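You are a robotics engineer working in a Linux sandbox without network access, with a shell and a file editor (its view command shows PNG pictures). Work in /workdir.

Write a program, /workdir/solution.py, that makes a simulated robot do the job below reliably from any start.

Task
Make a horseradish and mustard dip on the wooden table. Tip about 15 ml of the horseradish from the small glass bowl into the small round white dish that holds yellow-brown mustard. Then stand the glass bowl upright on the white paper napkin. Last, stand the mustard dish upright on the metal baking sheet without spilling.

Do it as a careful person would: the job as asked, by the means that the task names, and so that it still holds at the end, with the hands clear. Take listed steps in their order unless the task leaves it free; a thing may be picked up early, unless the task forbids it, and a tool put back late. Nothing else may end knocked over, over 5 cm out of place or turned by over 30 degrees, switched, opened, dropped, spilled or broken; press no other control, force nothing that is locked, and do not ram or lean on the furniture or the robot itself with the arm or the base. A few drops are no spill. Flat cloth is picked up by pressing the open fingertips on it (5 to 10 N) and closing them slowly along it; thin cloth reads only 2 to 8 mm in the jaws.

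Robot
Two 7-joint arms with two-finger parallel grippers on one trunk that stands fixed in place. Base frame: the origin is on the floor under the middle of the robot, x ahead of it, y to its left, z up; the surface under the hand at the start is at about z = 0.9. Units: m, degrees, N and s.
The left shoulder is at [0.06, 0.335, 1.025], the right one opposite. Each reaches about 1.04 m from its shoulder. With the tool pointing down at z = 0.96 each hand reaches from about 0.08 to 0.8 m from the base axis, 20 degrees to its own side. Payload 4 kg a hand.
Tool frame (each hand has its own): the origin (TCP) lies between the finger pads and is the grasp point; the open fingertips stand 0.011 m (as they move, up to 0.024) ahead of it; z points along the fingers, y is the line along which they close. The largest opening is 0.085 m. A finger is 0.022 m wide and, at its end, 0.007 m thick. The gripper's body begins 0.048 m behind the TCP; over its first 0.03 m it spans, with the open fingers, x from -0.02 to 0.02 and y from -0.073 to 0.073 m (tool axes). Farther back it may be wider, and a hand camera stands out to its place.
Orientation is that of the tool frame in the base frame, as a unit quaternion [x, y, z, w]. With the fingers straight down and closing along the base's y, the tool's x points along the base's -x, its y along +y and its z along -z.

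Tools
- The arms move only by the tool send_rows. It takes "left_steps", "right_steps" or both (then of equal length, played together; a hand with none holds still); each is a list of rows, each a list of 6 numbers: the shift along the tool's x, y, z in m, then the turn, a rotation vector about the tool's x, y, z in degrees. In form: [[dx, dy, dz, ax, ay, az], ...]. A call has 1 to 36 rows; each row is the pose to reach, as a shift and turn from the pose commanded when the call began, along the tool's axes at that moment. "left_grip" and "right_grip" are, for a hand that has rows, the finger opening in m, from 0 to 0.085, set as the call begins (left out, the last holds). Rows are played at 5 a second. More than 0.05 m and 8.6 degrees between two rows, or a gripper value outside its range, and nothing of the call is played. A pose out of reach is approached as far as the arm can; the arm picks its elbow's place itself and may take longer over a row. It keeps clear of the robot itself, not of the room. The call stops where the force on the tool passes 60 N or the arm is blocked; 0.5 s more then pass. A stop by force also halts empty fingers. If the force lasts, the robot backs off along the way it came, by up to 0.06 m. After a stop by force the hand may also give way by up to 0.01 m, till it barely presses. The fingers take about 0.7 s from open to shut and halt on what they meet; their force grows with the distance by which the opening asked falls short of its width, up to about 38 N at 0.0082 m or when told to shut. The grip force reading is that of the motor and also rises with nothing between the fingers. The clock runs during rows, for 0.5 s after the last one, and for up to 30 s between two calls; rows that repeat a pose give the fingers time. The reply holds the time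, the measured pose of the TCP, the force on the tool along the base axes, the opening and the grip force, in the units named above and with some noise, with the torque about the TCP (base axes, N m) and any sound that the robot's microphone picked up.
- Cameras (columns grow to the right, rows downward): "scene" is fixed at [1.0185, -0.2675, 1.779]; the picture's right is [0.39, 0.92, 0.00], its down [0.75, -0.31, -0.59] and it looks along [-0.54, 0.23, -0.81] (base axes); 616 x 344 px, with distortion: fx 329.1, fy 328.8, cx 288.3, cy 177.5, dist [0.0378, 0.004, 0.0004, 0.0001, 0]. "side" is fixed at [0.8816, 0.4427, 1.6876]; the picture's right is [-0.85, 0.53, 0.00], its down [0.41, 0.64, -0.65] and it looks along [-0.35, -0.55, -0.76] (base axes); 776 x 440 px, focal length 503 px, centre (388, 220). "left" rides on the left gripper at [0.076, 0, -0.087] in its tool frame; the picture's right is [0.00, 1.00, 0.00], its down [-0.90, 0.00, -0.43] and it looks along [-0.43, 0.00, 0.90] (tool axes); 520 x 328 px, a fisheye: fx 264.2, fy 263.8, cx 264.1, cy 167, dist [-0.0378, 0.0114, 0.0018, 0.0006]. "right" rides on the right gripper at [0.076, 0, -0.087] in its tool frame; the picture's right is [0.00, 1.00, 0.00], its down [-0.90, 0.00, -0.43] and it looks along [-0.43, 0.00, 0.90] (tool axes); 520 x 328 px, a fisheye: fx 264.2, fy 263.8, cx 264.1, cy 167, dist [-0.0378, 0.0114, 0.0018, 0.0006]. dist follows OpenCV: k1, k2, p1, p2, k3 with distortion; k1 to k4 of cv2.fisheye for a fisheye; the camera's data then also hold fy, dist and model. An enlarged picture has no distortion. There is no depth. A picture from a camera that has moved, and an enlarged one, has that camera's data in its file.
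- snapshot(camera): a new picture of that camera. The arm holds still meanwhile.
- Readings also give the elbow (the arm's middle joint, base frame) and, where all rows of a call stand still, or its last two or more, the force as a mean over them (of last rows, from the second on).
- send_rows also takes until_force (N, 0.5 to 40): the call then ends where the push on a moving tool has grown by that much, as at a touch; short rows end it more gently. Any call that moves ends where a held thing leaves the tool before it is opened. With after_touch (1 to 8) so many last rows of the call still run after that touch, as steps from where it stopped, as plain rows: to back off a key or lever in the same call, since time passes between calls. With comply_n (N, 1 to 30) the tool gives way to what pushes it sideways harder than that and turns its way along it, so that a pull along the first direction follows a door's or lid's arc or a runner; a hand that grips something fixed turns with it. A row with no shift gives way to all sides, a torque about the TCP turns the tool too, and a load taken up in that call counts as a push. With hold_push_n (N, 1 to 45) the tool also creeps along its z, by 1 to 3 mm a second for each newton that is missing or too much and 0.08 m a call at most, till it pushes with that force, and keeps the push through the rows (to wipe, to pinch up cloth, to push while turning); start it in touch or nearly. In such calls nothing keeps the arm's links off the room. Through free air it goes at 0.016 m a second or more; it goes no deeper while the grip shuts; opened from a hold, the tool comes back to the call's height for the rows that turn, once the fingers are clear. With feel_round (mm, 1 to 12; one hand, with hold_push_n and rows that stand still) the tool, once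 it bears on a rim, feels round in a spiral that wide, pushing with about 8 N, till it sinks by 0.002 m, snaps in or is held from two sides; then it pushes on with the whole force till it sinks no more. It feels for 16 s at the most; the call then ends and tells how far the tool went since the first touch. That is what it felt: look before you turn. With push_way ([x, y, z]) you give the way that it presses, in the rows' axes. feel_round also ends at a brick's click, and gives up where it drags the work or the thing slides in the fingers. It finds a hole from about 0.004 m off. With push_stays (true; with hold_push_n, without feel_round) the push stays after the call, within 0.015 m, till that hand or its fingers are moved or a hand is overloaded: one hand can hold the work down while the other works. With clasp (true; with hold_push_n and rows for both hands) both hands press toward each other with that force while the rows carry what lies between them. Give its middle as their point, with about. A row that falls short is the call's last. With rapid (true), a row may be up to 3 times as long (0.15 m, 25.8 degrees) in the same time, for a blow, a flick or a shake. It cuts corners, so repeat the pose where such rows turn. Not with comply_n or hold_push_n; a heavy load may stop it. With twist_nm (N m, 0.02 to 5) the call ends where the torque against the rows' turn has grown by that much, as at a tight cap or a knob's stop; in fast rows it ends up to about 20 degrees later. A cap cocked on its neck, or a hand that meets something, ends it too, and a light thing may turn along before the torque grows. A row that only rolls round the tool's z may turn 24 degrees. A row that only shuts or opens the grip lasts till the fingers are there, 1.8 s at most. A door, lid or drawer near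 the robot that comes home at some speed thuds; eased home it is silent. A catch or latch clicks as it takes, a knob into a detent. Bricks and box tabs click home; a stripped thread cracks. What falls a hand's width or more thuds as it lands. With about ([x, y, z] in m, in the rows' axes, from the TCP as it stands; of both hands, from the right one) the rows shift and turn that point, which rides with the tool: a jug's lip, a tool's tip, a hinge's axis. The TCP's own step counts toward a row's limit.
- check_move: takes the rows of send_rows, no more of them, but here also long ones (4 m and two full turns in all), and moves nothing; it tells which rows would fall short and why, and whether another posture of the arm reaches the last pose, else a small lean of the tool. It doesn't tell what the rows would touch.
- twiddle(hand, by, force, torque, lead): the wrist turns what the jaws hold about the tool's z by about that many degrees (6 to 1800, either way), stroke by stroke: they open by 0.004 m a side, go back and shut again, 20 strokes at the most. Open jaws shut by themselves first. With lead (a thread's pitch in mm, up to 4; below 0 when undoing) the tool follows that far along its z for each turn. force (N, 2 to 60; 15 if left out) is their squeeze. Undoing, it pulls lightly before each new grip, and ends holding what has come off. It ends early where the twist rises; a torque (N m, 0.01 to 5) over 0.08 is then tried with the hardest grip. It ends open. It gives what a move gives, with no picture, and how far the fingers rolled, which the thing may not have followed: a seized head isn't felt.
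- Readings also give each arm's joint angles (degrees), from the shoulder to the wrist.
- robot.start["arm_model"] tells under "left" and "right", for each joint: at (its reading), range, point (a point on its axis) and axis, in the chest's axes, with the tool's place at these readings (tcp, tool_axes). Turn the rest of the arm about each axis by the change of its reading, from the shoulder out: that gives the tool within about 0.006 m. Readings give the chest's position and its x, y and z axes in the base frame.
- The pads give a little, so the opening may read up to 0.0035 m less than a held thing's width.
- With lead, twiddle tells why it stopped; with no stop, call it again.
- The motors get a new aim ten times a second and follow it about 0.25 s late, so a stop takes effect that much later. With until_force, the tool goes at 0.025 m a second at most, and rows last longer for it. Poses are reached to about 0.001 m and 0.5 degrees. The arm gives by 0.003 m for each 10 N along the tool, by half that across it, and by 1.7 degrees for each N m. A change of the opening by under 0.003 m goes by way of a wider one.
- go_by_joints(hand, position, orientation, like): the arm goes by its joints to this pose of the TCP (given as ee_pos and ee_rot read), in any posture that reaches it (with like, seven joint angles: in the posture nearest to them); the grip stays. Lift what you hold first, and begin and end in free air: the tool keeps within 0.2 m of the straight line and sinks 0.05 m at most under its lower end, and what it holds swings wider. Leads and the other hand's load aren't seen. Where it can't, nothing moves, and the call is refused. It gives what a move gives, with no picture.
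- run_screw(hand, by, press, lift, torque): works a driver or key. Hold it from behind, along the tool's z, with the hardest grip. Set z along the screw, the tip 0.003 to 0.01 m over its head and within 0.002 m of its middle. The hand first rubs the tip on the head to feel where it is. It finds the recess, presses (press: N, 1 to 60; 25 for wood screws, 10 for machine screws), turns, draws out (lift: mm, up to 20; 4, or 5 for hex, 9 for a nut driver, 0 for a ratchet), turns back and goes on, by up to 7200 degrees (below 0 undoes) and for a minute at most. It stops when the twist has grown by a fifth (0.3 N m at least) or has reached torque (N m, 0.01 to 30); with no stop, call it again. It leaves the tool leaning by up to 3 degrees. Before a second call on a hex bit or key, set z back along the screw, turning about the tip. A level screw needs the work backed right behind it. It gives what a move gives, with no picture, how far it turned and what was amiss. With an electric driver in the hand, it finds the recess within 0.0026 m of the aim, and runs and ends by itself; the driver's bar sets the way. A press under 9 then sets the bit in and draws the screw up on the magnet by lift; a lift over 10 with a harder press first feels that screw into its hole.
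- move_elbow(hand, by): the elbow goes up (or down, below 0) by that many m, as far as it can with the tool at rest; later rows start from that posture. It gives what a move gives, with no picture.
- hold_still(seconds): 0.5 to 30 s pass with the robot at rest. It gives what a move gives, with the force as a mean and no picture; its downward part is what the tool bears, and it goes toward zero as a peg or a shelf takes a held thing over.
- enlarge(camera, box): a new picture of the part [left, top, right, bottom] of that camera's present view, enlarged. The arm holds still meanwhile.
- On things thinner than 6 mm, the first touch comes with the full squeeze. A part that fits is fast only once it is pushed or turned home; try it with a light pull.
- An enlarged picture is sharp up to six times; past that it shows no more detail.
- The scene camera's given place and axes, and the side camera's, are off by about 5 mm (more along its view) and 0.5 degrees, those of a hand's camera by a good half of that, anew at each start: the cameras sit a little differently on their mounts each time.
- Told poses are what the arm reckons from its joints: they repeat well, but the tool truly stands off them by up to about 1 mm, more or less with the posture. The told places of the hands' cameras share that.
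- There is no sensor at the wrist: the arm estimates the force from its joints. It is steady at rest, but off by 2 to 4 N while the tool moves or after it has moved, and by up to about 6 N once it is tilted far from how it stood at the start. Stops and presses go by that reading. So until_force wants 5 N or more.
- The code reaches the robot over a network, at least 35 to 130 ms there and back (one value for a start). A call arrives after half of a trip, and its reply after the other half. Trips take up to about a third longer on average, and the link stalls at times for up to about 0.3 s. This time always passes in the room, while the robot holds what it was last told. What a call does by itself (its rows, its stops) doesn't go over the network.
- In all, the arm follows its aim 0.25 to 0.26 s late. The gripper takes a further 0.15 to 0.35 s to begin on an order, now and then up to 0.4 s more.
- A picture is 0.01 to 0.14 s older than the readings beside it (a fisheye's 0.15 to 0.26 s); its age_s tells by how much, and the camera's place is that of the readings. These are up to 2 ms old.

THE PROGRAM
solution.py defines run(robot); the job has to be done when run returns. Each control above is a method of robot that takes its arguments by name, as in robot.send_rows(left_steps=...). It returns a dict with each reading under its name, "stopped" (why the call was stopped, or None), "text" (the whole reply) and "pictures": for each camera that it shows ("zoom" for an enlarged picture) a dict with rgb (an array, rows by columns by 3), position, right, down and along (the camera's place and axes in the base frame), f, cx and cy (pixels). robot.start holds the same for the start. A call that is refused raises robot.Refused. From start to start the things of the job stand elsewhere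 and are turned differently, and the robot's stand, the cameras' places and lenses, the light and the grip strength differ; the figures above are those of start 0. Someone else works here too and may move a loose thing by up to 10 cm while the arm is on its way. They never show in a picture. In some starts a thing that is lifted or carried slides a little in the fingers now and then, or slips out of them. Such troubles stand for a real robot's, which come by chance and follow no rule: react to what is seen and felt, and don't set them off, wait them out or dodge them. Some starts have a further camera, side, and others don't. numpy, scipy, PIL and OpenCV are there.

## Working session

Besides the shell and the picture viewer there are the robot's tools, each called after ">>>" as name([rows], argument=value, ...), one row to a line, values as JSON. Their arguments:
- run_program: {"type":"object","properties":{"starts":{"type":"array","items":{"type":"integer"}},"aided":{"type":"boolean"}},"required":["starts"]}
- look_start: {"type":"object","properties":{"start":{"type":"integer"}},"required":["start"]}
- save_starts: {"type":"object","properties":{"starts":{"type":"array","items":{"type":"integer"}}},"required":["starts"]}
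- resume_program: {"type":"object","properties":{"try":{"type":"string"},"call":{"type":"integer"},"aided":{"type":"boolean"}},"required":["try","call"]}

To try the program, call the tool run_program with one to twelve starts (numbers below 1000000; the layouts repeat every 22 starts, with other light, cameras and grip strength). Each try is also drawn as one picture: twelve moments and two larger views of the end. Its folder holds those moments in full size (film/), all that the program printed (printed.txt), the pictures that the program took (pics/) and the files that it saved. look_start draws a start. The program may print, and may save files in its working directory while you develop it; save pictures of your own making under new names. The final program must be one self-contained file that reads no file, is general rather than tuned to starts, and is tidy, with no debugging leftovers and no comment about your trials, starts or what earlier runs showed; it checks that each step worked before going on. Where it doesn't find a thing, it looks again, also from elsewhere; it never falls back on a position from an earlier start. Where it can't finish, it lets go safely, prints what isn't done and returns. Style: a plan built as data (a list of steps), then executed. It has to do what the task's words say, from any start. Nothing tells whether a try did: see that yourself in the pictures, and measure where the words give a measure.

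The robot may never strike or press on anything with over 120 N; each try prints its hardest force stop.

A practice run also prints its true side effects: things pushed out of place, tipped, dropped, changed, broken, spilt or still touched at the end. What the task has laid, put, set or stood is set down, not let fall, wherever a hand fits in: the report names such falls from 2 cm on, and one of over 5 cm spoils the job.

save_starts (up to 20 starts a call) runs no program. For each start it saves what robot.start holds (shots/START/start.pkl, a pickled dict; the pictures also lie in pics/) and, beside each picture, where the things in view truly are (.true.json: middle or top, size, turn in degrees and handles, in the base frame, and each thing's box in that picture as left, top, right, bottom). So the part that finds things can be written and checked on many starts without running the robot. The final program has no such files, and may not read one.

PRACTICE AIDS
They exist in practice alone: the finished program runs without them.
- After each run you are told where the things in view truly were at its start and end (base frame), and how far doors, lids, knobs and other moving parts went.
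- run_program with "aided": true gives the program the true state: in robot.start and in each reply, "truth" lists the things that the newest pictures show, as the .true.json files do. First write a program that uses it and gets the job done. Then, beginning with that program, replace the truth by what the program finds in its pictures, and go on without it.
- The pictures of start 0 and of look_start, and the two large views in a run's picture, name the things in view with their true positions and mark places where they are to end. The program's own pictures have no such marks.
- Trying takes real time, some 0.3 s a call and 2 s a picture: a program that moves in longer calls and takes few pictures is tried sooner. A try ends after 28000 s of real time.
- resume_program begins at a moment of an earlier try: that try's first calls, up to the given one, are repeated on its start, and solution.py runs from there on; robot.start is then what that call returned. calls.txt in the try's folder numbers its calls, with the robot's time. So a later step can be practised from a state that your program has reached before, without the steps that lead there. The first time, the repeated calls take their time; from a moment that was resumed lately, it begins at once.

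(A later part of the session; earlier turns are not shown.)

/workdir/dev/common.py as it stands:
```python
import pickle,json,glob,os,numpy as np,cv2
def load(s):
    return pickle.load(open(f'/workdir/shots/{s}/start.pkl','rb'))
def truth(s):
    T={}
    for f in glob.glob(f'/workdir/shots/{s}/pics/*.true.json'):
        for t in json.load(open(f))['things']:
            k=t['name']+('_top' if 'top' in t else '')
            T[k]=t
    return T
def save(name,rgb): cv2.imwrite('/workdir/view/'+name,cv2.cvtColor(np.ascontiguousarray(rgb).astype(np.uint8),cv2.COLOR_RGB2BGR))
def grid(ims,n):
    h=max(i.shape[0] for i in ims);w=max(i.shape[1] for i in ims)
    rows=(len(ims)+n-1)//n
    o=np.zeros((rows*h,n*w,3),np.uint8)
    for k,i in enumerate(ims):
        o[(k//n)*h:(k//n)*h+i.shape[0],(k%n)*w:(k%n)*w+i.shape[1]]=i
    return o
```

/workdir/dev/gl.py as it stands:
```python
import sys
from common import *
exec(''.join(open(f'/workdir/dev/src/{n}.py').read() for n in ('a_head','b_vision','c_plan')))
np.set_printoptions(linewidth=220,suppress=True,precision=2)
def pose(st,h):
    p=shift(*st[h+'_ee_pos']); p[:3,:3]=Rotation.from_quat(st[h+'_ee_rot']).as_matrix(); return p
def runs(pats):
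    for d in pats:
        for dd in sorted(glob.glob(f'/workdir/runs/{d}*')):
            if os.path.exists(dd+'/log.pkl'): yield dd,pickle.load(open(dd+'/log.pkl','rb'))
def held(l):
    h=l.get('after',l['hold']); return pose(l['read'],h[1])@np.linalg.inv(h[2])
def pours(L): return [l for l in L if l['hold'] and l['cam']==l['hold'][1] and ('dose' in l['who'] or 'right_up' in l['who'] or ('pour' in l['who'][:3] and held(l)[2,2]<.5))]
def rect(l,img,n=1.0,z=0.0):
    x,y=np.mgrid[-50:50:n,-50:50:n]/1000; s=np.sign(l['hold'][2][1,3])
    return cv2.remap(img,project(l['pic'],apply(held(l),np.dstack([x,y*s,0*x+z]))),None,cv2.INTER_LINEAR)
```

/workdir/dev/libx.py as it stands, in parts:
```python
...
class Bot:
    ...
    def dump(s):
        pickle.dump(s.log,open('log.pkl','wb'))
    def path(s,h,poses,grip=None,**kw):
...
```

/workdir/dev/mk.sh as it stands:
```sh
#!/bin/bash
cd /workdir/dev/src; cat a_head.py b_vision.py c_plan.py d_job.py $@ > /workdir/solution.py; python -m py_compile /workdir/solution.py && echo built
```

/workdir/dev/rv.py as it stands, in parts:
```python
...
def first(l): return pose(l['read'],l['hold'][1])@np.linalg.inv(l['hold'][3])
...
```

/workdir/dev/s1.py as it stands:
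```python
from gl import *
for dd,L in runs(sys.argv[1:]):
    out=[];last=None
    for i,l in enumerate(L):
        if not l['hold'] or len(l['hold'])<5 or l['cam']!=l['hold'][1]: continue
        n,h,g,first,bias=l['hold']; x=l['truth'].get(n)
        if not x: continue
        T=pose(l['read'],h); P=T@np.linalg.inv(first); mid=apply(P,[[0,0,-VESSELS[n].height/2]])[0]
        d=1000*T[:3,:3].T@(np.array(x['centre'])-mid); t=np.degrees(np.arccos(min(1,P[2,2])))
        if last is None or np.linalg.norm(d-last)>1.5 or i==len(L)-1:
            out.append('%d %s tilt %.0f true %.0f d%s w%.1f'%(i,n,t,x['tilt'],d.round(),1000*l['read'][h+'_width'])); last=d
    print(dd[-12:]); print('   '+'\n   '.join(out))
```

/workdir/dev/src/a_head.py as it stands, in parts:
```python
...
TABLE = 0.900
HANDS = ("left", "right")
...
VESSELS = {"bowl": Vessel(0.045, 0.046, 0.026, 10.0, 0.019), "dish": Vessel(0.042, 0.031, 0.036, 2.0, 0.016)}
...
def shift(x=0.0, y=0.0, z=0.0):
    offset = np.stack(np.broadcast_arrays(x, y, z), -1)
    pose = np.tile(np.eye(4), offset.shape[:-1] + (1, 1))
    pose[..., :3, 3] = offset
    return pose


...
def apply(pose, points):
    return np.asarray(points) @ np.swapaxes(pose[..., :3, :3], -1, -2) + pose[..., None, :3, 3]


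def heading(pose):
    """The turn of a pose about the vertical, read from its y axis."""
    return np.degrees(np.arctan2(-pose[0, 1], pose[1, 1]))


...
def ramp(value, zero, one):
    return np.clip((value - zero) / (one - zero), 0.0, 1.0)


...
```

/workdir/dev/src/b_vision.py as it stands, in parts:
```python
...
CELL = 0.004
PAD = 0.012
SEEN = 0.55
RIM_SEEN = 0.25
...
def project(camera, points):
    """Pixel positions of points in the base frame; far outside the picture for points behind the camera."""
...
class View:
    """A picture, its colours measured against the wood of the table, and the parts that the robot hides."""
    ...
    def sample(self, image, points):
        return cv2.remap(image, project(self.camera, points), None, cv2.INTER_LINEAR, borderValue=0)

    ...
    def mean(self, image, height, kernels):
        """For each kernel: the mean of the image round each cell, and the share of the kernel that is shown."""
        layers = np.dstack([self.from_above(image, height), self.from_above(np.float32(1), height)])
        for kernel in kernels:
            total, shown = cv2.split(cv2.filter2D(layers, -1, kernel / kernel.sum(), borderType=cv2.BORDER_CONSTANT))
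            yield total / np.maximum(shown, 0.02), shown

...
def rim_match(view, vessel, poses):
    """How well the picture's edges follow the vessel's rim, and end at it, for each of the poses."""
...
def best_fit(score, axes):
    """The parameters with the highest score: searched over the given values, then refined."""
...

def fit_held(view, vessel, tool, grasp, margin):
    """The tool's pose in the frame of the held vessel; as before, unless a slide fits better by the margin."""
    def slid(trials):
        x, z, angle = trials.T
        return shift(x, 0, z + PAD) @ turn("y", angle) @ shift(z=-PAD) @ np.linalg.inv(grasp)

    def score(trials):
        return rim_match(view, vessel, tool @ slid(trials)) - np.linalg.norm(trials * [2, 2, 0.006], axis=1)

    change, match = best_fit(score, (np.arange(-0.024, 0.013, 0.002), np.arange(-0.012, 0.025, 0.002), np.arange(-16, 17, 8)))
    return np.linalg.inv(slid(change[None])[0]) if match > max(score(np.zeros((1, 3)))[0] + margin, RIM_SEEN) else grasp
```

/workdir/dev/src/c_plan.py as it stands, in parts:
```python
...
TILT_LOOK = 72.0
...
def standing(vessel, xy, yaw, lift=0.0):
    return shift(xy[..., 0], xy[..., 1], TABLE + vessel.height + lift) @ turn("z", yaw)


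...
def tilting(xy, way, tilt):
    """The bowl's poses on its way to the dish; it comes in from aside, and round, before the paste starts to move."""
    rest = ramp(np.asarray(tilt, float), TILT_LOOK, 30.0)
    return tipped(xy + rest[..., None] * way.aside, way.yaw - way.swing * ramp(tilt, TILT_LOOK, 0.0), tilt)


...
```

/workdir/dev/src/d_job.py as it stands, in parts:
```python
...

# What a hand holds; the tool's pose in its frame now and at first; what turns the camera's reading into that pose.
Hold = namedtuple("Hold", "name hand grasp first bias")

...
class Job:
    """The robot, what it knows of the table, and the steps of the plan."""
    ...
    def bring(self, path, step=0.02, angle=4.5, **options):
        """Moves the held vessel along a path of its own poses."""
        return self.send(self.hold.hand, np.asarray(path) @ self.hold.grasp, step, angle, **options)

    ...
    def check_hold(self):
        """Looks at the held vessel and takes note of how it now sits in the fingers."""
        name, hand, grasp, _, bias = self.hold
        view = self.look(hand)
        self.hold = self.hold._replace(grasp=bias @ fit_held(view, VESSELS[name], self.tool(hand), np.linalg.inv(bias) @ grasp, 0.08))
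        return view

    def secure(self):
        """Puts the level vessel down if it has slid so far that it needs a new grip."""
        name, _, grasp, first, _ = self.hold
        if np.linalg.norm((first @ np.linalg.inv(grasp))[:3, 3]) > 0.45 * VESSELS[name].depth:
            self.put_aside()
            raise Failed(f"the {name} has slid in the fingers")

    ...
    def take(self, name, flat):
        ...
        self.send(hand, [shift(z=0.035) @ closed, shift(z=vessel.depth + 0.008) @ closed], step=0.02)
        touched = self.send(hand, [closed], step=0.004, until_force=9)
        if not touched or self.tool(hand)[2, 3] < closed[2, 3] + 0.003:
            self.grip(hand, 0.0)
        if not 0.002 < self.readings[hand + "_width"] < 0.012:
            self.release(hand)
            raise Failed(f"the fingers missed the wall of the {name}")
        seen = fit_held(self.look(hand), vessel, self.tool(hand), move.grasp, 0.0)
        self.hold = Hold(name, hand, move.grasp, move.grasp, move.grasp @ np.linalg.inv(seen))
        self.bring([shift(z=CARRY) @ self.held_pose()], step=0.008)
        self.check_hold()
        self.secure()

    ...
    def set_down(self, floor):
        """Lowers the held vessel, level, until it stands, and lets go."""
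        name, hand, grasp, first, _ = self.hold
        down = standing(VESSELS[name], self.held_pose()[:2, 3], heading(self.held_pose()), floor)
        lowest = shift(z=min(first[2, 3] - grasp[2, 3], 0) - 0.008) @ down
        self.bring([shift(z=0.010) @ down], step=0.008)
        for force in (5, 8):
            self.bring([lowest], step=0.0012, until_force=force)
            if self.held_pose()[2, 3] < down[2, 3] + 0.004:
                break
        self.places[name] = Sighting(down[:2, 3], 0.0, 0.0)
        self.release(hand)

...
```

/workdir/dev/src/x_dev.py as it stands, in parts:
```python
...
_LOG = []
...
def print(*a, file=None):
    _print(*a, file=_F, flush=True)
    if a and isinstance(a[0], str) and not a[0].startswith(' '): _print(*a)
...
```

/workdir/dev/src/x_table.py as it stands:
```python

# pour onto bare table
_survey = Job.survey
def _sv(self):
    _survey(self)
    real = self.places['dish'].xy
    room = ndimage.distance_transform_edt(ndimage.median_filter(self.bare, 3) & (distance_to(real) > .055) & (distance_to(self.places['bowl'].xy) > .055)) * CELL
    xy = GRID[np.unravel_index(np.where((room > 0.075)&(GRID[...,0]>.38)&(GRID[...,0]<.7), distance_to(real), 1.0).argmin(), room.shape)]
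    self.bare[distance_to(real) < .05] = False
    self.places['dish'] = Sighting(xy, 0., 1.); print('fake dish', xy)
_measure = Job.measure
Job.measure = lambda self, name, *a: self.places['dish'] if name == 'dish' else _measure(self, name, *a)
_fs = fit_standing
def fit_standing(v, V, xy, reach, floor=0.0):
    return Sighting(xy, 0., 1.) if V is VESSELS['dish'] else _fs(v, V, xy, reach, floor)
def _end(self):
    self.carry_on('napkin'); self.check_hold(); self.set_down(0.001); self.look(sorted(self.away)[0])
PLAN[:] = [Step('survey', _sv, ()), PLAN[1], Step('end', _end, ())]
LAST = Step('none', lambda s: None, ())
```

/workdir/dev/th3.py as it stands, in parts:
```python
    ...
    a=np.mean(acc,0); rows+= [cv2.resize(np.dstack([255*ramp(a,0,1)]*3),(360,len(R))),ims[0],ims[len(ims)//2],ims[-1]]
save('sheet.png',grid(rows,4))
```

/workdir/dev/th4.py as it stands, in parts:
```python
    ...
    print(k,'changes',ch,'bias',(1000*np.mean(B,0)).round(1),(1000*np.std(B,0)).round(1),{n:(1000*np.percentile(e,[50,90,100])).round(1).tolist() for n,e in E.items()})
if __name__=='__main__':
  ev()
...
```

```bash
cd /workdir/dev/src; python - <<'E'
import re
s=open('b_vision.py').read()
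i=s.index('def fit_held')
s=s[:i]+'''def fit_held(view, vessel, tool, grasp, margin):
    """The tool's pose in the frame of the held vessel; as before, unless a slide fits better by the margin."""
    def score(slides):
        poses = tool @ shift(*slides.T) @ np.linalg.inv(grasp)
        return rim_match(view, vessel, poses) - np.linalg.norm(slides * [8, 12, 8], axis=1)

    slide, match = best_fit(score, (np.r_[-12:13:2] / 1000, np.r_[-3:4:3] / 1000, np.r_[-8:21:2] / 1000))
    return grasp @ shift(*-slide) if match > max(score(np.zeros((1, 3)))[0] + margin, RIM_SEEN) else grasp
'''
s=s.replace('PAD = 0.012\n','')
open('b_vision.py','w').write(s)
s=open('d_job.py').read()
s=s.replace('''# What a hand holds; the tool's pose in its frame now and at first; what turns the camera's reading into that pose.
Hold = namedtuple("Hold", "name hand grasp first bias")''','''# What a hand holds; the tool's pose in its frame now and at first; what turns the camera's reading into that pose;
# and the opening of the fingers at first.
Hold = namedtuple("Hold", "name hand grasp first bias width")''')
s=s.replace("name, hand, grasp, _, bias = self.hold","name, hand, grasp, _, bias, _ = self.hold")
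s=s.replace('''        name, _, grasp, first, _ = self.hold
        if np.linalg.norm((first @ np.linalg.inv(grasp))[:3, 3]) > 0.45 * VESSELS[name].depth:''','''        name, hand, grasp, first, _, width = self.hold
        slide = np.linalg.norm((first - grasp)[:3, 3])
        if slide > 0.55 * VESSELS[name].depth or self.readings[hand + "_width"] < width - 0.0011:''')
s=s.replace("move.grasp @ np.linalg.inv(seen))","move.grasp @ np.linalg.inv(seen),\n                         self.readings[hand + \"_width\"])")
s=s.replace("name, hand, grasp, first, _ = self.hold\n        down","name, hand, grasp, first, *_ = self.hold\n        down")
open('d_job.py','w').write(s)
E
cat > x_slow.py <<'E'

def _blob(self, view, xy):
    x, y = np.mgrid[-60:60:1., -60:60:1.] / 1000
    cam = view.camera; c = np.r_[xy, TABLE + .01]; u = c - cam['position']; u /= np.linalg.norm(u)
    a = np.cross(u, [0, 0, 1]); a /= np.linalg.norm(a); b = np.cross(a, u)
    pts = c + x[..., None] * b + y[..., None] * a
    m = ndimage.binary_opening((view.sample(view.pale, pts) > .27) & (np.hypot(x / .022, y / .04) < 1), iterations=2)
    return m.sum()
def _dose(self, xy, way):
    tilt, onset, n = TILT_LOOK, None, 0
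    base = None
    while tilt < 115 and (onset is None or tilt < onset + _MORE):
        n += onset is not None
        tilt += 4 if tilt < 84 else 1 if tilt < 88 else (0 if 0 < n <= _HOLD else _STEP)
        self.bring([tilting(xy, way, tilt)], angle=1.0)
        view = self.check_hold(); a = _blob(self, view, xy); _LOG[-1]['cmd'] = tilt; _LOG[-1]['blob'] = a
        if tilt <= 85: base = a
        if onset is None and tilt > 85 and a > base + 150: onset = tilt
        print('   blob', tilt, a)
    self.poured = 15
Job.dose = _dose
_MORE, _HOLD, _STEP = 5.0, 0, 0.5
E
cd ..; sed -i 's/n,h,g,first,bias=l\[.hold.\]/n,h,g,first,bias=l["hold"][:5]/' s1.py; ./mk.sh x_dev.py x_table.py x_slow.py
```

```text
built
```

>>> run_program(starts=[8,9,10,11], aided=true)

```text
start 8: the program ran to its end; ended at 131 s after 112 calls; force stops 0; side effects: spilled 23 ml or g; something was spilt; picture: runs/018_start8/film.png
truly, at the start (base frame, m): small glass bowl middle [0.462, -0.074, 0.923], turned -96.0 degrees; mustard dish middle [0.659, 0.063, 0.915], turned -29.0 degrees; paper napkin middle [0.708, 0.218, 0.901], its own corners [[0.619, 0.25, 0.9], [0.7, 0.124, 0.9], [0.7, 0.124, 0.901], [0.619, 0.25, 0.901]], 54% lying open; baking sheet top [0.605, -0.276, 0.904], turned 1.0 degrees; baking sheet middle [0.605, -0.276, 0.909], turned 1.0 degrees; teaspoon middle [0.612, -0.311, 0.911], turned -89.0 degrees; spoon middle [0.717, -0.227, 0.952], turned -88.0 degrees
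truly, at the end (base frame, m): small glass bowl middle [0.719, 0.219, 0.924], turned -66.0 degrees; mustard dish middle [0.659, 0.063, 0.915], turned -29.0 degrees; paper napkin middle [0.708, 0.218, 0.901], its own corners [[0.619, 0.25, 0.9], [0.7, 0.124, 0.9], [0.7, 0.124, 0.901], [0.619, 0.25, 0.901]], 54% lying open; baking sheet top [0.606, -0.276, 0.904], turned 1.0 degrees; rectangular dish middle [0.773, 0.502, 0.934], turned -90.0 degrees; glass pie dish middle [0.98, 0.562, 0.922], turned -90.0 degrees; zucchini stick middle [1.119, 0.31, 0.919], turned -110.0 degrees; zucchini stick middle [1.134, 0.353, 0.921], turned -106.0 degrees; teaspoon middle [0.612, -0.311, 0.911], turned -89.0 degrees; baking sheet middle [0.606, -0.276, 0.909], turned 1.0 degrees
fake dish [0.528 0.064]

start 9: the program ran to its end; ended at 122 s after 88 calls; force stops 0; side effects: spilled 21 ml or g; something was spilt; picture: runs/018_start9/film.png
truly, at the start (base frame, m): small glass bowl middle [0.533, 0.273, 0.923], turned 81.0 degrees; mustard dish middle [0.629, 0.053, 0.915], turned 11.0 degrees; paper napkin middle [0.708, 0.218, 0.901], its own corners [[0.619, 0.25, 0.9], [0.7, 0.124, 0.9], [0.7, 0.124, 0.901], [0.619, 0.25, 0.901]], 54% lying open; baking sheet top [0.52, -0.177, 0.904], turned 1.0 degrees; baking sheet middle [0.52, -0.177, 0.909], turned 1.0 degrees; teaspoon middle [0.526, -0.212, 0.911], turned -89.0 degrees; spoon middle [0.628, -0.127, 0.954], turned -88.0 degrees
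truly, at the end (base frame, m): small glass bowl middle [0.71, 0.223, 0.924], turned 44.0 degrees; mustard dish middle [0.629, 0.053, 0.915], turned 11.0 degrees; paper napkin middle [0.708, 0.218, 0.901], its own corners [[0.619, 0.25, 0.9], [0.7, 0.124, 0.9], [0.7, 0.124, 0.901], [0.619, 0.25, 0.901]], 54% lying open; baking sheet top [0.52, -0.177, 0.904], turned 1.0 degrees; spoon middle [0.632, -0.126, 0.955], turned -88.0 degrees; mayonnaise ramekin middle [0.931, -0.067, 0.928], turned -90.0 degrees; baking sheet middle [0.52, -0.177, 0.909], turned 1.0 degrees; rectangular dish middle [0.773, 0.502, 0.934], turned -90.0 degrees; teaspoon middle [0.526, -0.212, 0.911], turned -89.0 degrees
fake dish [0.508 0.064]

start 10: the program ran to its end; ended at 117 s after 90 calls; force stops 0; side effects: spilled 20 ml or g; something was spilt; picture: runs/018_start10/film.png
truly, at the start (base frame, m): small glass bowl middle [0.528, 0.147, 0.923], turned -134.0 degrees; mustard dish middle [0.403, 0.072, 0.915], turned 173.0 degrees; paper napkin middle [0.708, 0.218, 0.901], its own corners [[0.619, 0.25, 0.9], [0.7, 0.124, 0.9], [0.7, 0.124, 0.901], [0.619, 0.25, 0.901]], 54% lying open; baking sheet top [0.531, -0.178, 0.904], turned 1.0 degrees; baking sheet middle [0.531, -0.178, 0.909], turned 1.0 degrees; teaspoon middle [0.537, -0.213, 0.911], turned -89.0 degrees; spoon middle [0.638, -0.13, 0.952], turned -88.0 degrees
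truly, at the end (base frame, m): small glass bowl middle [0.71, 0.219, 0.924], turned -100.0 degrees; mustard dish middle [0.403, 0.072, 0.915], turned 173.0 degrees; paper napkin middle [0.708, 0.218, 0.901], its own corners [[0.619, 0.25, 0.9], [0.7, 0.124, 0.9], [0.7, 0.124, 0.901], [0.619, 0.25, 0.901]], 54% lying open; baking sheet top [0.532, -0.177, 0.904], turned 1.0 degrees; rectangular dish middle [0.773, 0.502, 0.934], turned -90.0 degrees; fork middle [0.74, 0.645, 0.911], turned -4.0 degrees; glass pie dish middle [0.98, 0.562, 0.922], turned -90.0 degrees; teaspoon middle [0.539, -0.212, 0.911], turned -89.0 degrees; small ramekin middle [0.695, 0.725, 0.923], turned -90.0 degrees
fake dish [0.436 0.228]

start 11: the program ran to its end; ended at 134 s after 92 calls; force stops 0; side effects: spilled 21 ml or g; something was spilt; picture: runs/018_start11/film.png
truly, at the start (base frame, m): small glass bowl middle [0.524, 0.427, 0.923], turned -147.0 degrees; mustard dish middle [0.552, 0.27, 0.915], turned 106.0 degrees; paper napkin middle [0.708, 0.218, 0.901], its own corners [[0.619, 0.25, 0.9], [0.7, 0.124, 0.9], [0.7, 0.124, 0.901], [0.619, 0.25, 0.901]], 54% lying open; baking sheet top [0.54, -0.178, 0.904], turned 1.0 degrees; baking sheet middle [0.54, -0.178, 0.909], turned 1.0 degrees; teaspoon middle [0.547, -0.213, 0.911], turned -89.0 degrees; spoon middle [0.648, -0.128, 0.954], turned -88.0 degrees
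truly, at the end (base frame, m): small glass bowl middle [0.713, 0.216, 0.924], turned -176.0 degrees; mustard dish middle [0.552, 0.27, 0.915], turned 106.0 degrees; paper napkin middle [0.708, 0.218, 0.901], its own corners [[0.619, 0.25, 0.9], [0.7, 0.124, 0.9], [0.7, 0.124, 0.901], [0.619, 0.25, 0.901]], 54% lying open; baking sheet top [0.542, -0.177, 0.904], turned 1.0 degrees; spoon middle [0.66, -0.126, 0.955], turned -88.0 degrees; rectangular dish middle [0.773, 0.502, 0.934], turned -90.0 degrees; baking sheet middle [0.542, -0.177, 0.909], turned 1.0 degrees; mayonnaise ramekin middle [0.951, -0.067, 0.928], turned -90.0 degrees; teaspoon middle [0.549, -0.212, 0.911], turned -89.0 degrees
fake dish [0.548 0.14 ]
```

```bash
cd /workdir/dev; for s in 8 9 10 11; do grep blob ../runs/018_start$s/dev.txt | awk '{printf "%s:%s ", $2,$3}'; echo; grep -E "hold t" ../runs/018_start$s/dev.txt | grep -v "change \[ *-*0\. *-*0\. *-*0\.\]" ; done; cat > rv2.py <<'E'
from gl import *
def camp(l): 
    h=l.get('after',l['hold']); return pose(l['read'],h[1])@np.linalg.inv(np.linalg.inv(h[4])@h[2])
if __name__=='__main__':
  rows=[]
  idx=eval(sys.argv[1])
  for dd,L in runs(sys.argv[2:]):
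    P=[l for l in L if 'cmd' in l or 'right_up' in l['who'] or 'dose' in l['who']]
    for i in idx:
        l=P[max(min(i,len(P)-1),-len(P))]; v=View(l['pic']); H=camp(l)
        x,y=np.mgrid[-125:20:.8,-45:50:.8]/1000; s=np.sign(l['hold'][2][1,3])
        im=v.sample(l['pic']['rgb'],apply(H,np.dstack([x,y*s,0*x])))
        cv2.putText(im,f"{dd[-2:]} {i} {l.get('cmd','')} t{l['truth'].get('bowl',{}).get('tilt')}",(3,12),0,.4,(255,0,255),1); rows.append(im)
  save('sheet.png',grid(rows,len(idx)))
E
python rv2.py 'range(-16,0)' 018
```

```text
76.0:0 80.0:0 84.0:0 85.0:0 86.0:0 87.0:0 88.0:0 88.5:0 89.0:0 89.5:0 90.0:0 90.5:0 91.0:0 91.5:0 92.0:0 92.5:0 93.0:0 93.5:0 94.0:0 94.5:0 95.0:0 95.5:0 96.0:0 96.5:0 97.0:0 97.5:0 98.0:0 98.5:0 99.0:441 99.5:572 100.0:579 100.5:814 101.0:809 101.5:833 102.0:831 102.5:1037 103.0:1078 103.5:1108 104.0:1118 
   [7] hold t56 w0.0060 dish 0.00 change [ 1. -1.  0.] 0 deg, tilt 72 true 71  true-believed [-2.  0. -0.]
76.0:0 80.0:0 84.0:0 85.0:0 86.0:0 87.0:0 88.0:0 88.5:0 89.0:0 89.5:0 90.0:0 90.5:0 91.0:0 91.5:0 92.0:0 92.5:0 93.0:463 93.5:479 94.0:506 94.5:730 95.0:757 95.5:784 96.0:949 96.5:977 97.0:989 97.5:986 98.0:1016 
   [5] hold t52 w0.0060 dish 0.00 change [2. 2. 1.] 0 deg, tilt 0 true 2  true-believed [-3. -1. -2.]
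   [9] hold t65 w0.0060 dish 0.00 change [-0. -0. -2.] 0 deg, tilt 80 true 81  true-believed [-3. -2. -1.]
   [37] hold t113 w0.0060 dish 0.00 change [-1.  0.  1.] 0 deg, tilt 0 true 2  true-believed [-2. -2. -1.]
76.0:0 80.0:0 84.0:0 85.0:0 86.0:0 87.0:0 88.0:0 88.5:0 89.0:0 89.5:0 90.0:0 90.5:0 91.0:0 91.5:0 92.0:0 92.5:0 93.0:0 93.5:428 94.0:468 94.5:484 95.0:667 95.5:681 96.0:692 96.5:910 97.0:933 97.5:928 98.0:925 98.5:1057 
   [10] hold t62 w0.0065 dish 0.00 change [-1. -0. -2.] 0 deg, tilt 84 true 84  true-believed [ 0. -1.  2.]
   [37] hold t103 w0.0065 dish 0.00 change [ 1. -0.  3.] 0 deg, tilt 0 true 1  true-believed [-1. -1. -1.]
76.0:0 80.0:0 84.0:0 85.0:0 86.0:0 87.0:0 88.0:0 88.5:0 89.0:0 89.5:0 90.0:0 90.5:0 91.0:0 91.5:0 92.0:0 92.5:0 93.0:0 93.5:0 94.0:479 94.5:470 95.0:679 95.5:767 96.0:785 96.5:997 97.0:1002 97.5:1016 98.0:1021 98.5:1044 99.0:1026 
   [6] hold t65 w0.0060 dish 0.00 change [-1. -1. -1.] 0 deg, tilt 0 true 1  true-believed [0. 1. 2.]
   [7] hold t70 w0.0060 dish 0.00 change [ 1.  0. -1.] 0 deg, tilt 72 true 71  true-believed [-2.  0.  2.]
   [14] hold t82 w0.0060 dish 0.00 change [ 1.  1. -2.] 0 deg, tilt 88 true 88  true-believed [-3. -2.  4.]
   [37] hold t114 w0.0060 dish 0.00 change [-1. -1.  2.] 0 deg, tilt 72 true 72  true-believed [-2. -1.  2.]
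   [38] hold t119 w0.0060 dish 0.00 change [-2. -1. -0.] 0 deg, tilt 0 true 0  true-believed [-0.  0.  2.]
```

View /workdir/view/sheet.png

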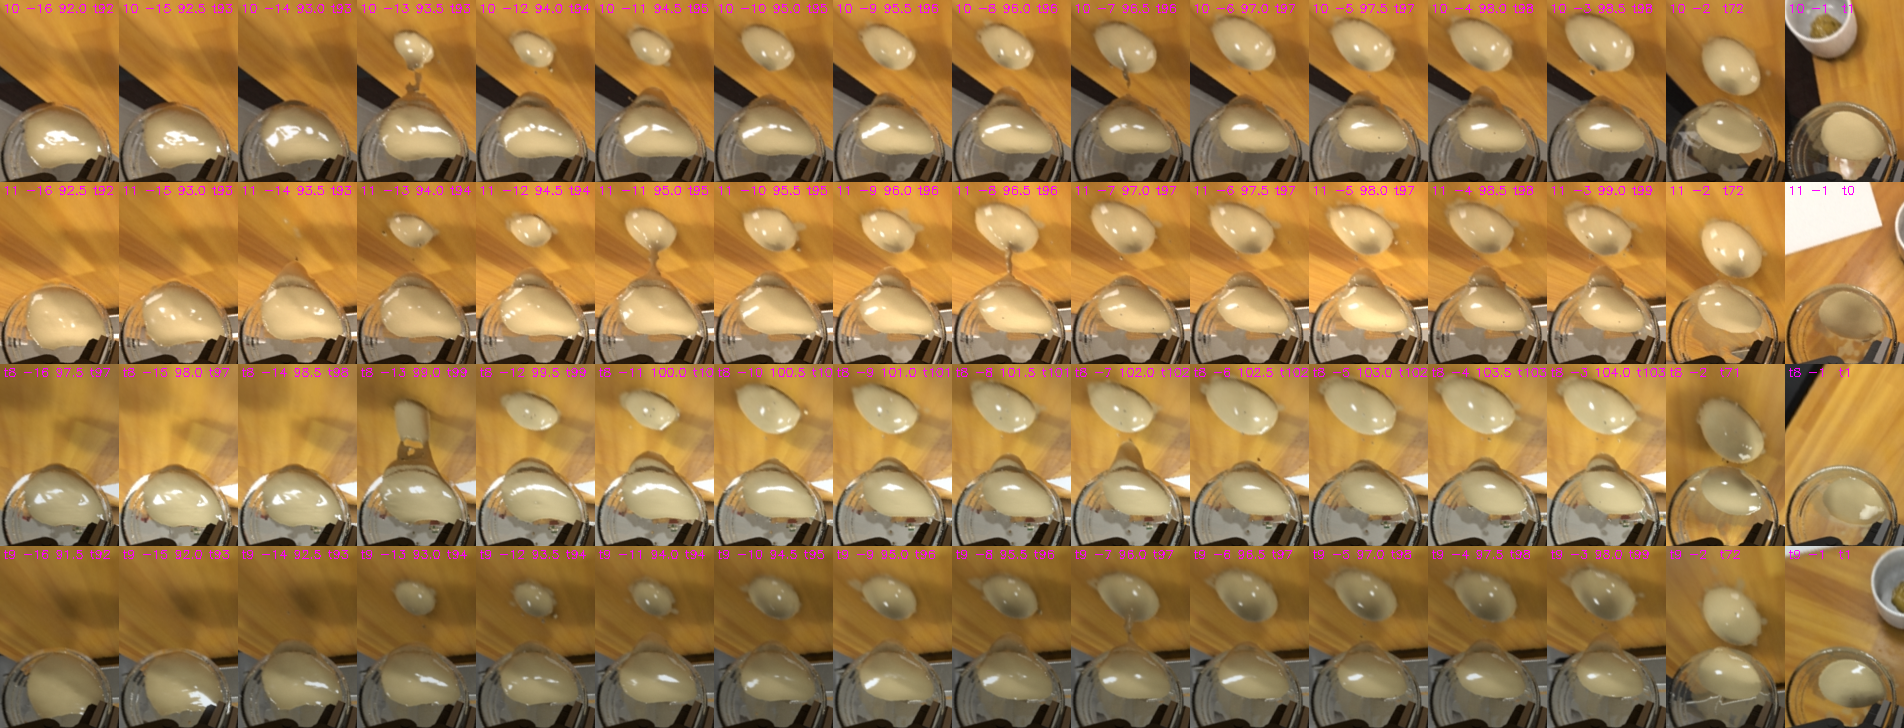

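```bash
cd /workdir/dev; cat > mkc.py <<'E'
# cache pour frames with the camera-side pose
from gl import *
exec(open('th2.py').read().split('for dd')[0].split('\n',1)[1])
out={}
if os.path.exists('/tmp/fr.pkl'): out=pickle.load(open('/tmp/fr.pkl','rb'))
for dd,L in runs(sys.argv[1:]):
    fr=[]; g=None
    for i,l in enumerate(L):
        if l['cam'] not in HANDS: continue
        if l['hold'] is None and 'take' in l['who'][:2] and l['read'][l['cam']+'_width']<.012 and L[i+1]['hold'] and L[i+1]['hold'][0]=='bowl':
            g=fit_held(View(l['pic']),VESSELS['bowl'],pose(l['read'],l['cam']),L[i+1]['hold'][3],0.)
        elif l['hold'] and l['hold'][0]=='bowl' and l['cam']==l['hold'][1]:
            T=pose(l['read'],l['cam']); g=fit_held(View(l['pic']),VESSELS['bowl'],T,g,.08)
            if any(w in l['who'] for w in('dose','_dose','right_up')):
                fr.append(dict(pic=l['pic'],H=T@np.linalg.inv(g),side=np.sign(g[1,3]),tilt=l['truth'].get('bowl',{}).get('tilt'),blob=l.get('blob'),cmd=l.get('cmd'),t=l['read']['time_s'],up='right_up' in l['who'],dish=l['places']['dish'][0]))
    if fr: out[dd.split('/')[-1]]=fr
pickle.dump(out,open('/tmp/fr.pkl','wb')); print({k:len(v) for k,v in out.items()})
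E
python mkc.py 016 017 018; cat > dp.py <<'E'
from gl import *
D=pickle.load(open('/tmp/fr.pkl','rb'))
ANG=np.radians(np.arange(-92,41,4)); RAD=np.arange(4,44,.5); C=(-24,8)
X=C[0]+np.outer(np.cos(ANG),RAD); Y=C[1]+np.outer(np.sin(ANG),RAD)
def trace(v,H,side,prev):
    pts=apply(H,np.dstack([X,Y*side,0*X])/1000)
    pale,tint,light=(cv2.GaussianBlur(v.sample(i,pts),(0,0),.8) for i in (v.pale,v.tint,v.light))
    blue=v.sample(v.camera['rgb'][...,2].copy(),pts)
    glare=cv2.GaussianBlur(cv2.dilate(np.float32(blue>200),np.ones((3,7))),(0,0),1)
    seed=(RAD<prev[:,None]-8)&(RAD>prev[:,None]*.35)&(glare<.1)
    if seed.sum()<20: seed=RAD+0*X<12
    seed&=pale<=np.percentile(pale[seed],80)
    dp,dt,dl=(i-np.median(i[seed]) for i in (pale,tint,light))
    off=np.hypot(np.maximum(dp-0.3*np.maximum(dl,0),-dp/2)/.13,np.maximum(dt,-dt/1.5)/.03)
    like=(1-ramp(off,.6,1.4))*ramp(dl,-1.2,-.8)
    like=like*(1-glare)+.7*glare
    g=np.sqrt(sum((np.gradient(i,axis=1)/s)**2 for i,s in ((pale,.04),(tint,.015),(light,.06))))
    edge=g**2/(1+g**2)*(1-glare)
    S=np.cumsum(like-.5-.5*edge,1)*.5+2.0*edge-.6*np.maximum(RAD-prev[:,None]-1,0)-.15*np.maximum(prev[:,None]-RAD-3,0)
    jump=.25*((RAD[:,None]-RAD[None])**2)*(25/RAD[:,None])**2
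    tot=S[0]; back=[]
    for s in S[1:]:
        c=tot[None]-jump; back.append(c.argmax(1)); tot=s+c.max(1)
    k=[tot.argmax()]
    for b in back[::-1]: k.append(b[k[-1]])
    return RAD[k[::-1]]
def rectim(f,x0=-55,x1=20,n=.5):
    x,y=np.mgrid[x0:x1:n,-45:50:n]/1000
    return cv2.remap(f['pic']['rgb'],project(f['pic'],apply(f['H'],np.dstack([x,y*f['side'],0*x]))),None,1)
if __name__=='__main__':
    rows=[]; idx=eval(sys.argv[1])
    for k,fr in D.items():
        if not any(k.startswith(p) for p in sys.argv[2:]): continue
        A=[]; r=np.full(len(ANG),38.); fr=[f for f in fr if not f['up']]
        for i,f in enumerate(fr):
            r=trace(View(f['pic']),f['H'],f['side'],r); A.append((r**2).sum()/2*np.radians(4))
            if i-len(fr) in idx:
                im=rectim(f); p=np.c_[(C[1]+r*np.sin(ANG)+45)*2,(C[0]+r*np.cos(ANG)+55)*2].round().astype(np.int32)
                cv2.polylines(im,[p],False,(255,0,0),1); cv2.putText(im,f"{k[1:3]}/{k[9:]} t{f['tilt']} {A[-1]:.0f}",(3,12),0,.4,(255,0,255),1); rows.append(im)
        print(k,np.array(A[-16:]).round().astype(int))
    save('sheet.png',grid(rows,len(idx)))
E
python dp.py '[-13,-11,-9,-7,-5,-4,-3,-2,-1]' 016_start[357] 017_start[4-7] 016_start3 016_start5 016_start7 017_start6 017_start7 018;python dp.py '[-13,-11,-9,-7,-5,-4,-3,-2,-1]' 016_start2 016_start4 016_start6 017_start2 017_start3 017_start4 017_start5 >/tmp/o; cat /tmp/o;  python dp.py '[-13,-11,-9,-7,-5,-4,-3,-2,-1]' 016_start3 016_start5 016_start7 017_start6 017_start7 018 >/dev/null
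```

```text
{'016_start2': 21, '016_start3': 21, '016_start4': 21, '016_start5': 21, '016_start6': 21, '016_start7': 21, '017_start2': 21, '017_start3': 21, '017_start4': 21, '017_start5': 21, '017_start6': 21, '017_start7': 21, '018_start10': 30, '018_start11': 31, '018_start8': 41, '018_start9': 29}
016_start3 [1561 1430 1312 1299 1322 1301 1304 1351 1179 1022  993  892  825  805  762  718]
016_start5 [1656 1472 1372 1232 1233 1237 1237 1237 1170 1126 1129 1099 1102 1110  980  815]
016_start7 [1468 1397 1329 1339 1353 1349 1400 1384 1245 1071  933  864  801  617  599  545]
017_start6 [1379 1377 1389 1381 1358 1224 1166 1194 1205 1196 1207 1037  903  790  779  763]
017_start7 [1511 1496 1494 1500 1505 1478 1459 1327 1305 1305 1300 1315 1163 1044  980  904]
018_start10 [1347 1348 1366 1363 1243 1161 1072 1032  939  888  820  785  764  707  701  679]
018_start11 [1304 1331 1303 1239 1038  944  854  814  767  697  636  635  613  302  505  546]
018_start8 [1185 1208 1187 1225 1212 1014  943  831  749  686  663  595  568  554  537  499]
018_start9 [1444 1450 1432 1402 1197 1100 1057  997  919  881  803  757  733  710  688  636]
016_start2 [1524 1525 1516 1537 1533 1441 1222 1210 1221 1225 1207 1209 1162 1004  907  854]
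016_start4 [1383 1399 1452 1350 1381 1373 1361 1372 1347 1150 1050 1027  900  818  750  704]
016_start6 [1523 1391 1235 1209 1223 1216 1214 1204 1160  997  907  838  766  708  654  622]
017_start2 [1491 1337 1158 1156 1171 1152 1168 1150 1154 1035  926  860  806  790  738  642]
017_start3 [1521 1485 1365 1379 1382 1404 1381 1373 1246 1249 1242 1154 1134 1140 1132 1147]
017_start4 [1676 1631 1510 1503 1485 1490 1483 1368 1193 1188 1192 1182 1219 1089  946  800]
017_start5 [1438 1374 1323 1361 1340 1341 1336 1347 1247 1110 1016  949  869  769  738  655]
```

View /workdir/view/sheet.png

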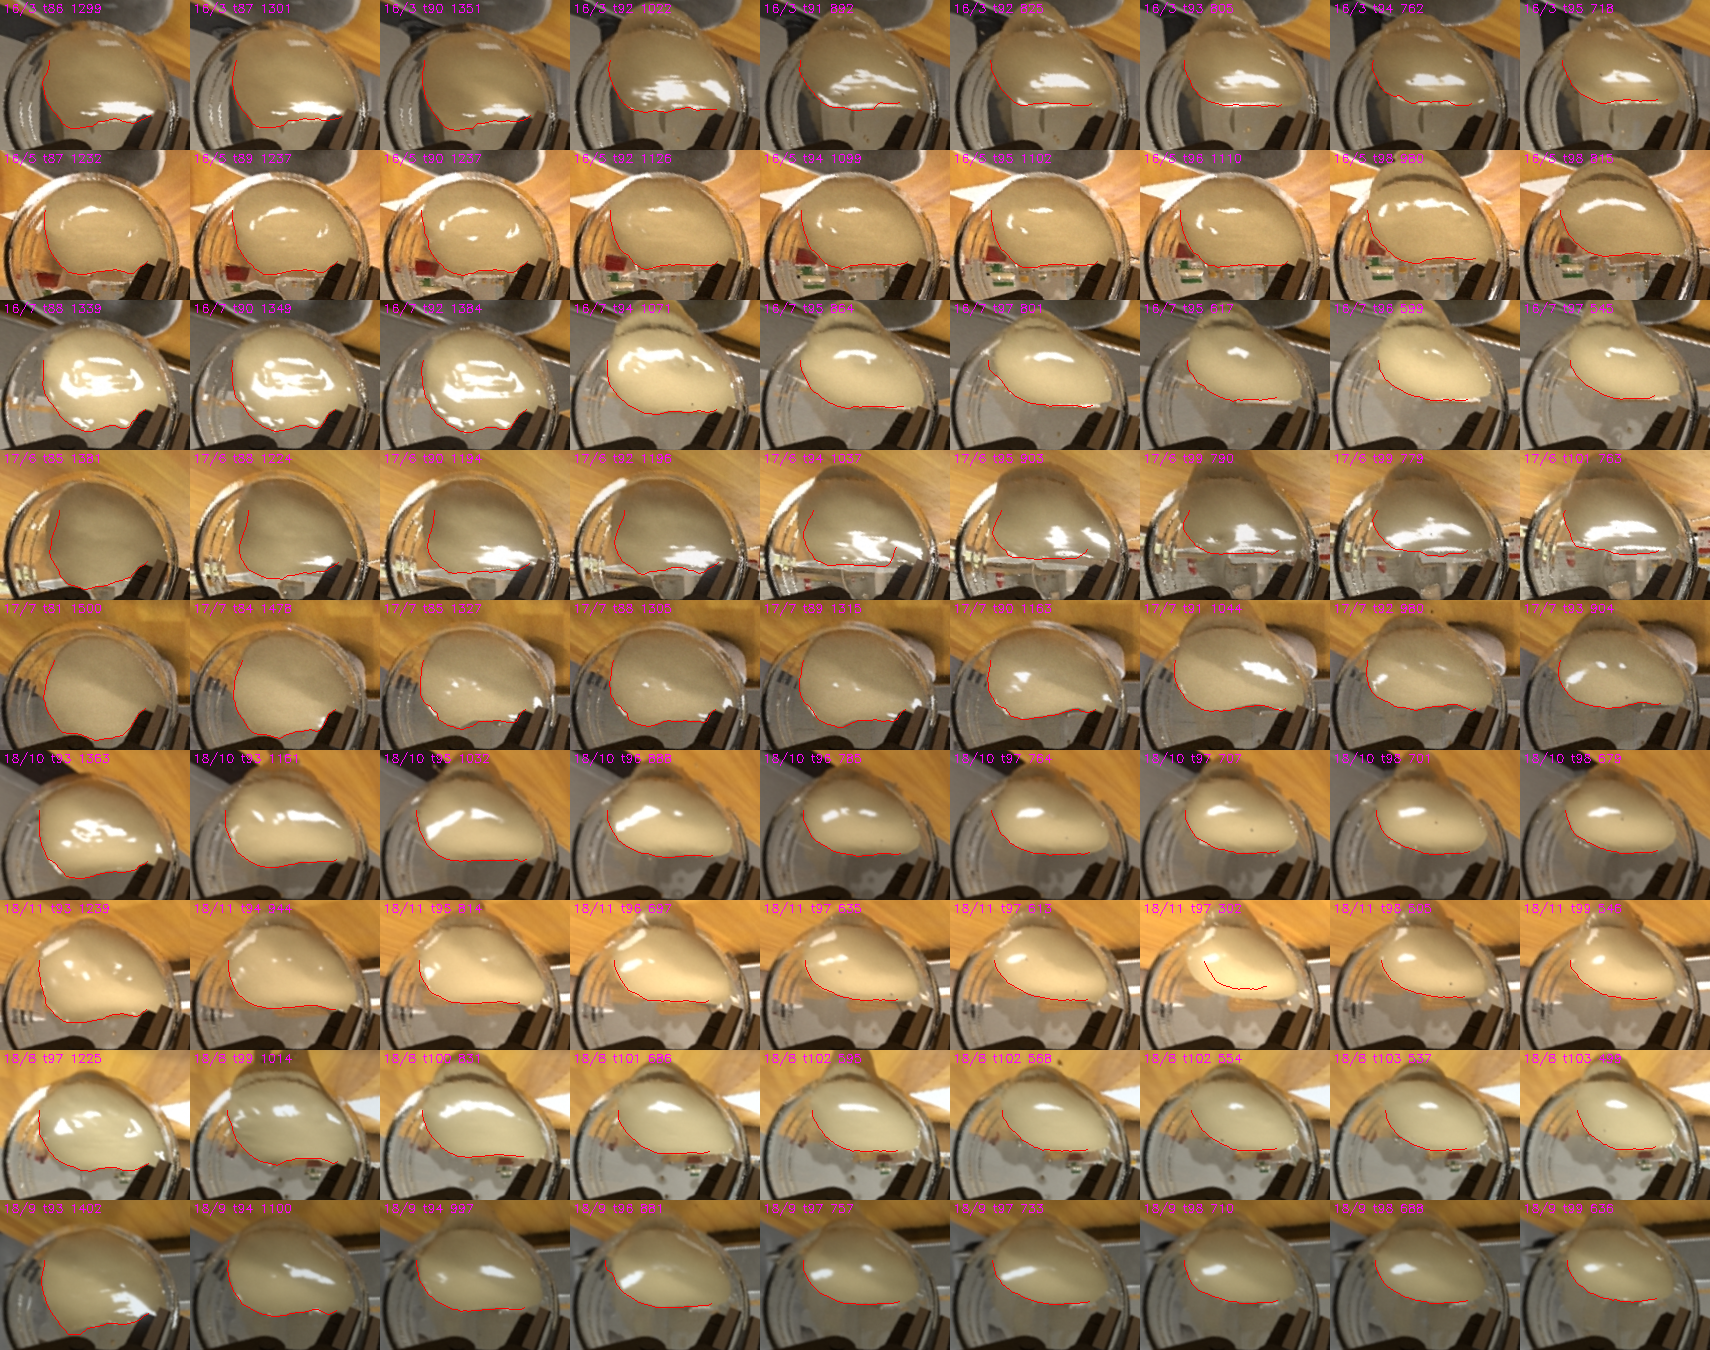

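```bash
cd /workdir/dev; sed -i 's/glare=cv2.GaussianBlur(cv2.dilate(np.float32(blue>200)/glare=cv2.GaussianBlur(cv2.dilate(np.float32((blue>200)|(v.sample(v.camera["rgb"][...,0].copy(),pts)>250))/' dp.py; python dp.py '[-3]' 018_start11 016_start7 016_start2; cat > on.py <<'E'
from gl import *
D=pickle.load(open('/tmp/fr.pkl','rb')); rows=[]
x,y=np.mgrid[-38:39,-38:39]/1000; disc=np.hypot(x,y)<.037
for k,fr in D.items():
    if not any(k.startswith(p) for p in sys.argv[1:]): continue
    fr=[f for f in fr if not f['up']]; S=[];Df=[]; prev=None
    for i,f in enumerate(fr):
        v=View(f['pic']); pts=apply(standing(VESSELS['dish'],f['dish'],heading(f['H'])),np.dstack([x,y,0*x]))
        p=v.sample(v.pale,pts); white=np.percentile(p[disc],85); m=ramp(p,white-.2,white-.4); S.append(m[disc].mean())
        Df.append(0 if prev is None else np.abs(m-prev)[disc].mean()); prev=m
        if i>=len(fr)-12: rows+=[np.vstack([v.sample(f['pic']['rgb'],pts),np.dstack([255*m*disc]*3)])]
    print(k,(100*np.array(S[3:])).round().astype(int),(100*np.array(Df[3:])).round().astype(int))
save('sheet.png',cv2.resize(grid(rows,12),None,fx=1.6,fy=1.6))
E
python on.py 016
```

```text
016_start2 [1524 1525 1516 1537 1533 1441 1222 1210 1221 1225 1207 1209 1162 1004  907  854]
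016_start7 [1468 1397 1329 1339 1353 1349 1400 1384 1245 1071  933  864  801  617  599  545]
018_start11 [1304 1332 1304 1238 1038  944  858  816  770  715  656  637  616  540  513  548]
016_start2 [25 24 24 23 22 22 21 20 20 20 18 18 17 28 23 24] [ 2  2  2  1  1  2  1  2  1  1  2  1  1 14 30 10]
016_start3 [25 24 25 24 25 24 23 23 20 34 38 37 35 36 26 25] [ 3  5  5  4  5  3  4  3  6 16 27  9  9 11 18  9]
016_start4 [25 25 26 25 25 22 22 21 20 29 31 29 24 19 17 19] [ 4  4  5  4  4  5  2  4  3 12 21  7 12 11  7  9]
016_start5 [24 24 25 23 20 18 17 16 15 14 14 12 11 11 30 19] [ 4  5  3  3  4  3  1  2  2  2  1  2  2  1 20 28]
016_start6 [29 29 30 29 27 28 24 24 22 33 31 28 32 36 33 40] [ 5  5  4  3  3  4  6  3  4 22  9 11 13 10 16 12]
016_start7 [27 27 27 25 24 24 23 22 23 39 25 25 24 22 21 23] [ 4  5  2  4  4  3  4  2  3 22 24  8 13  9  8  9]
```

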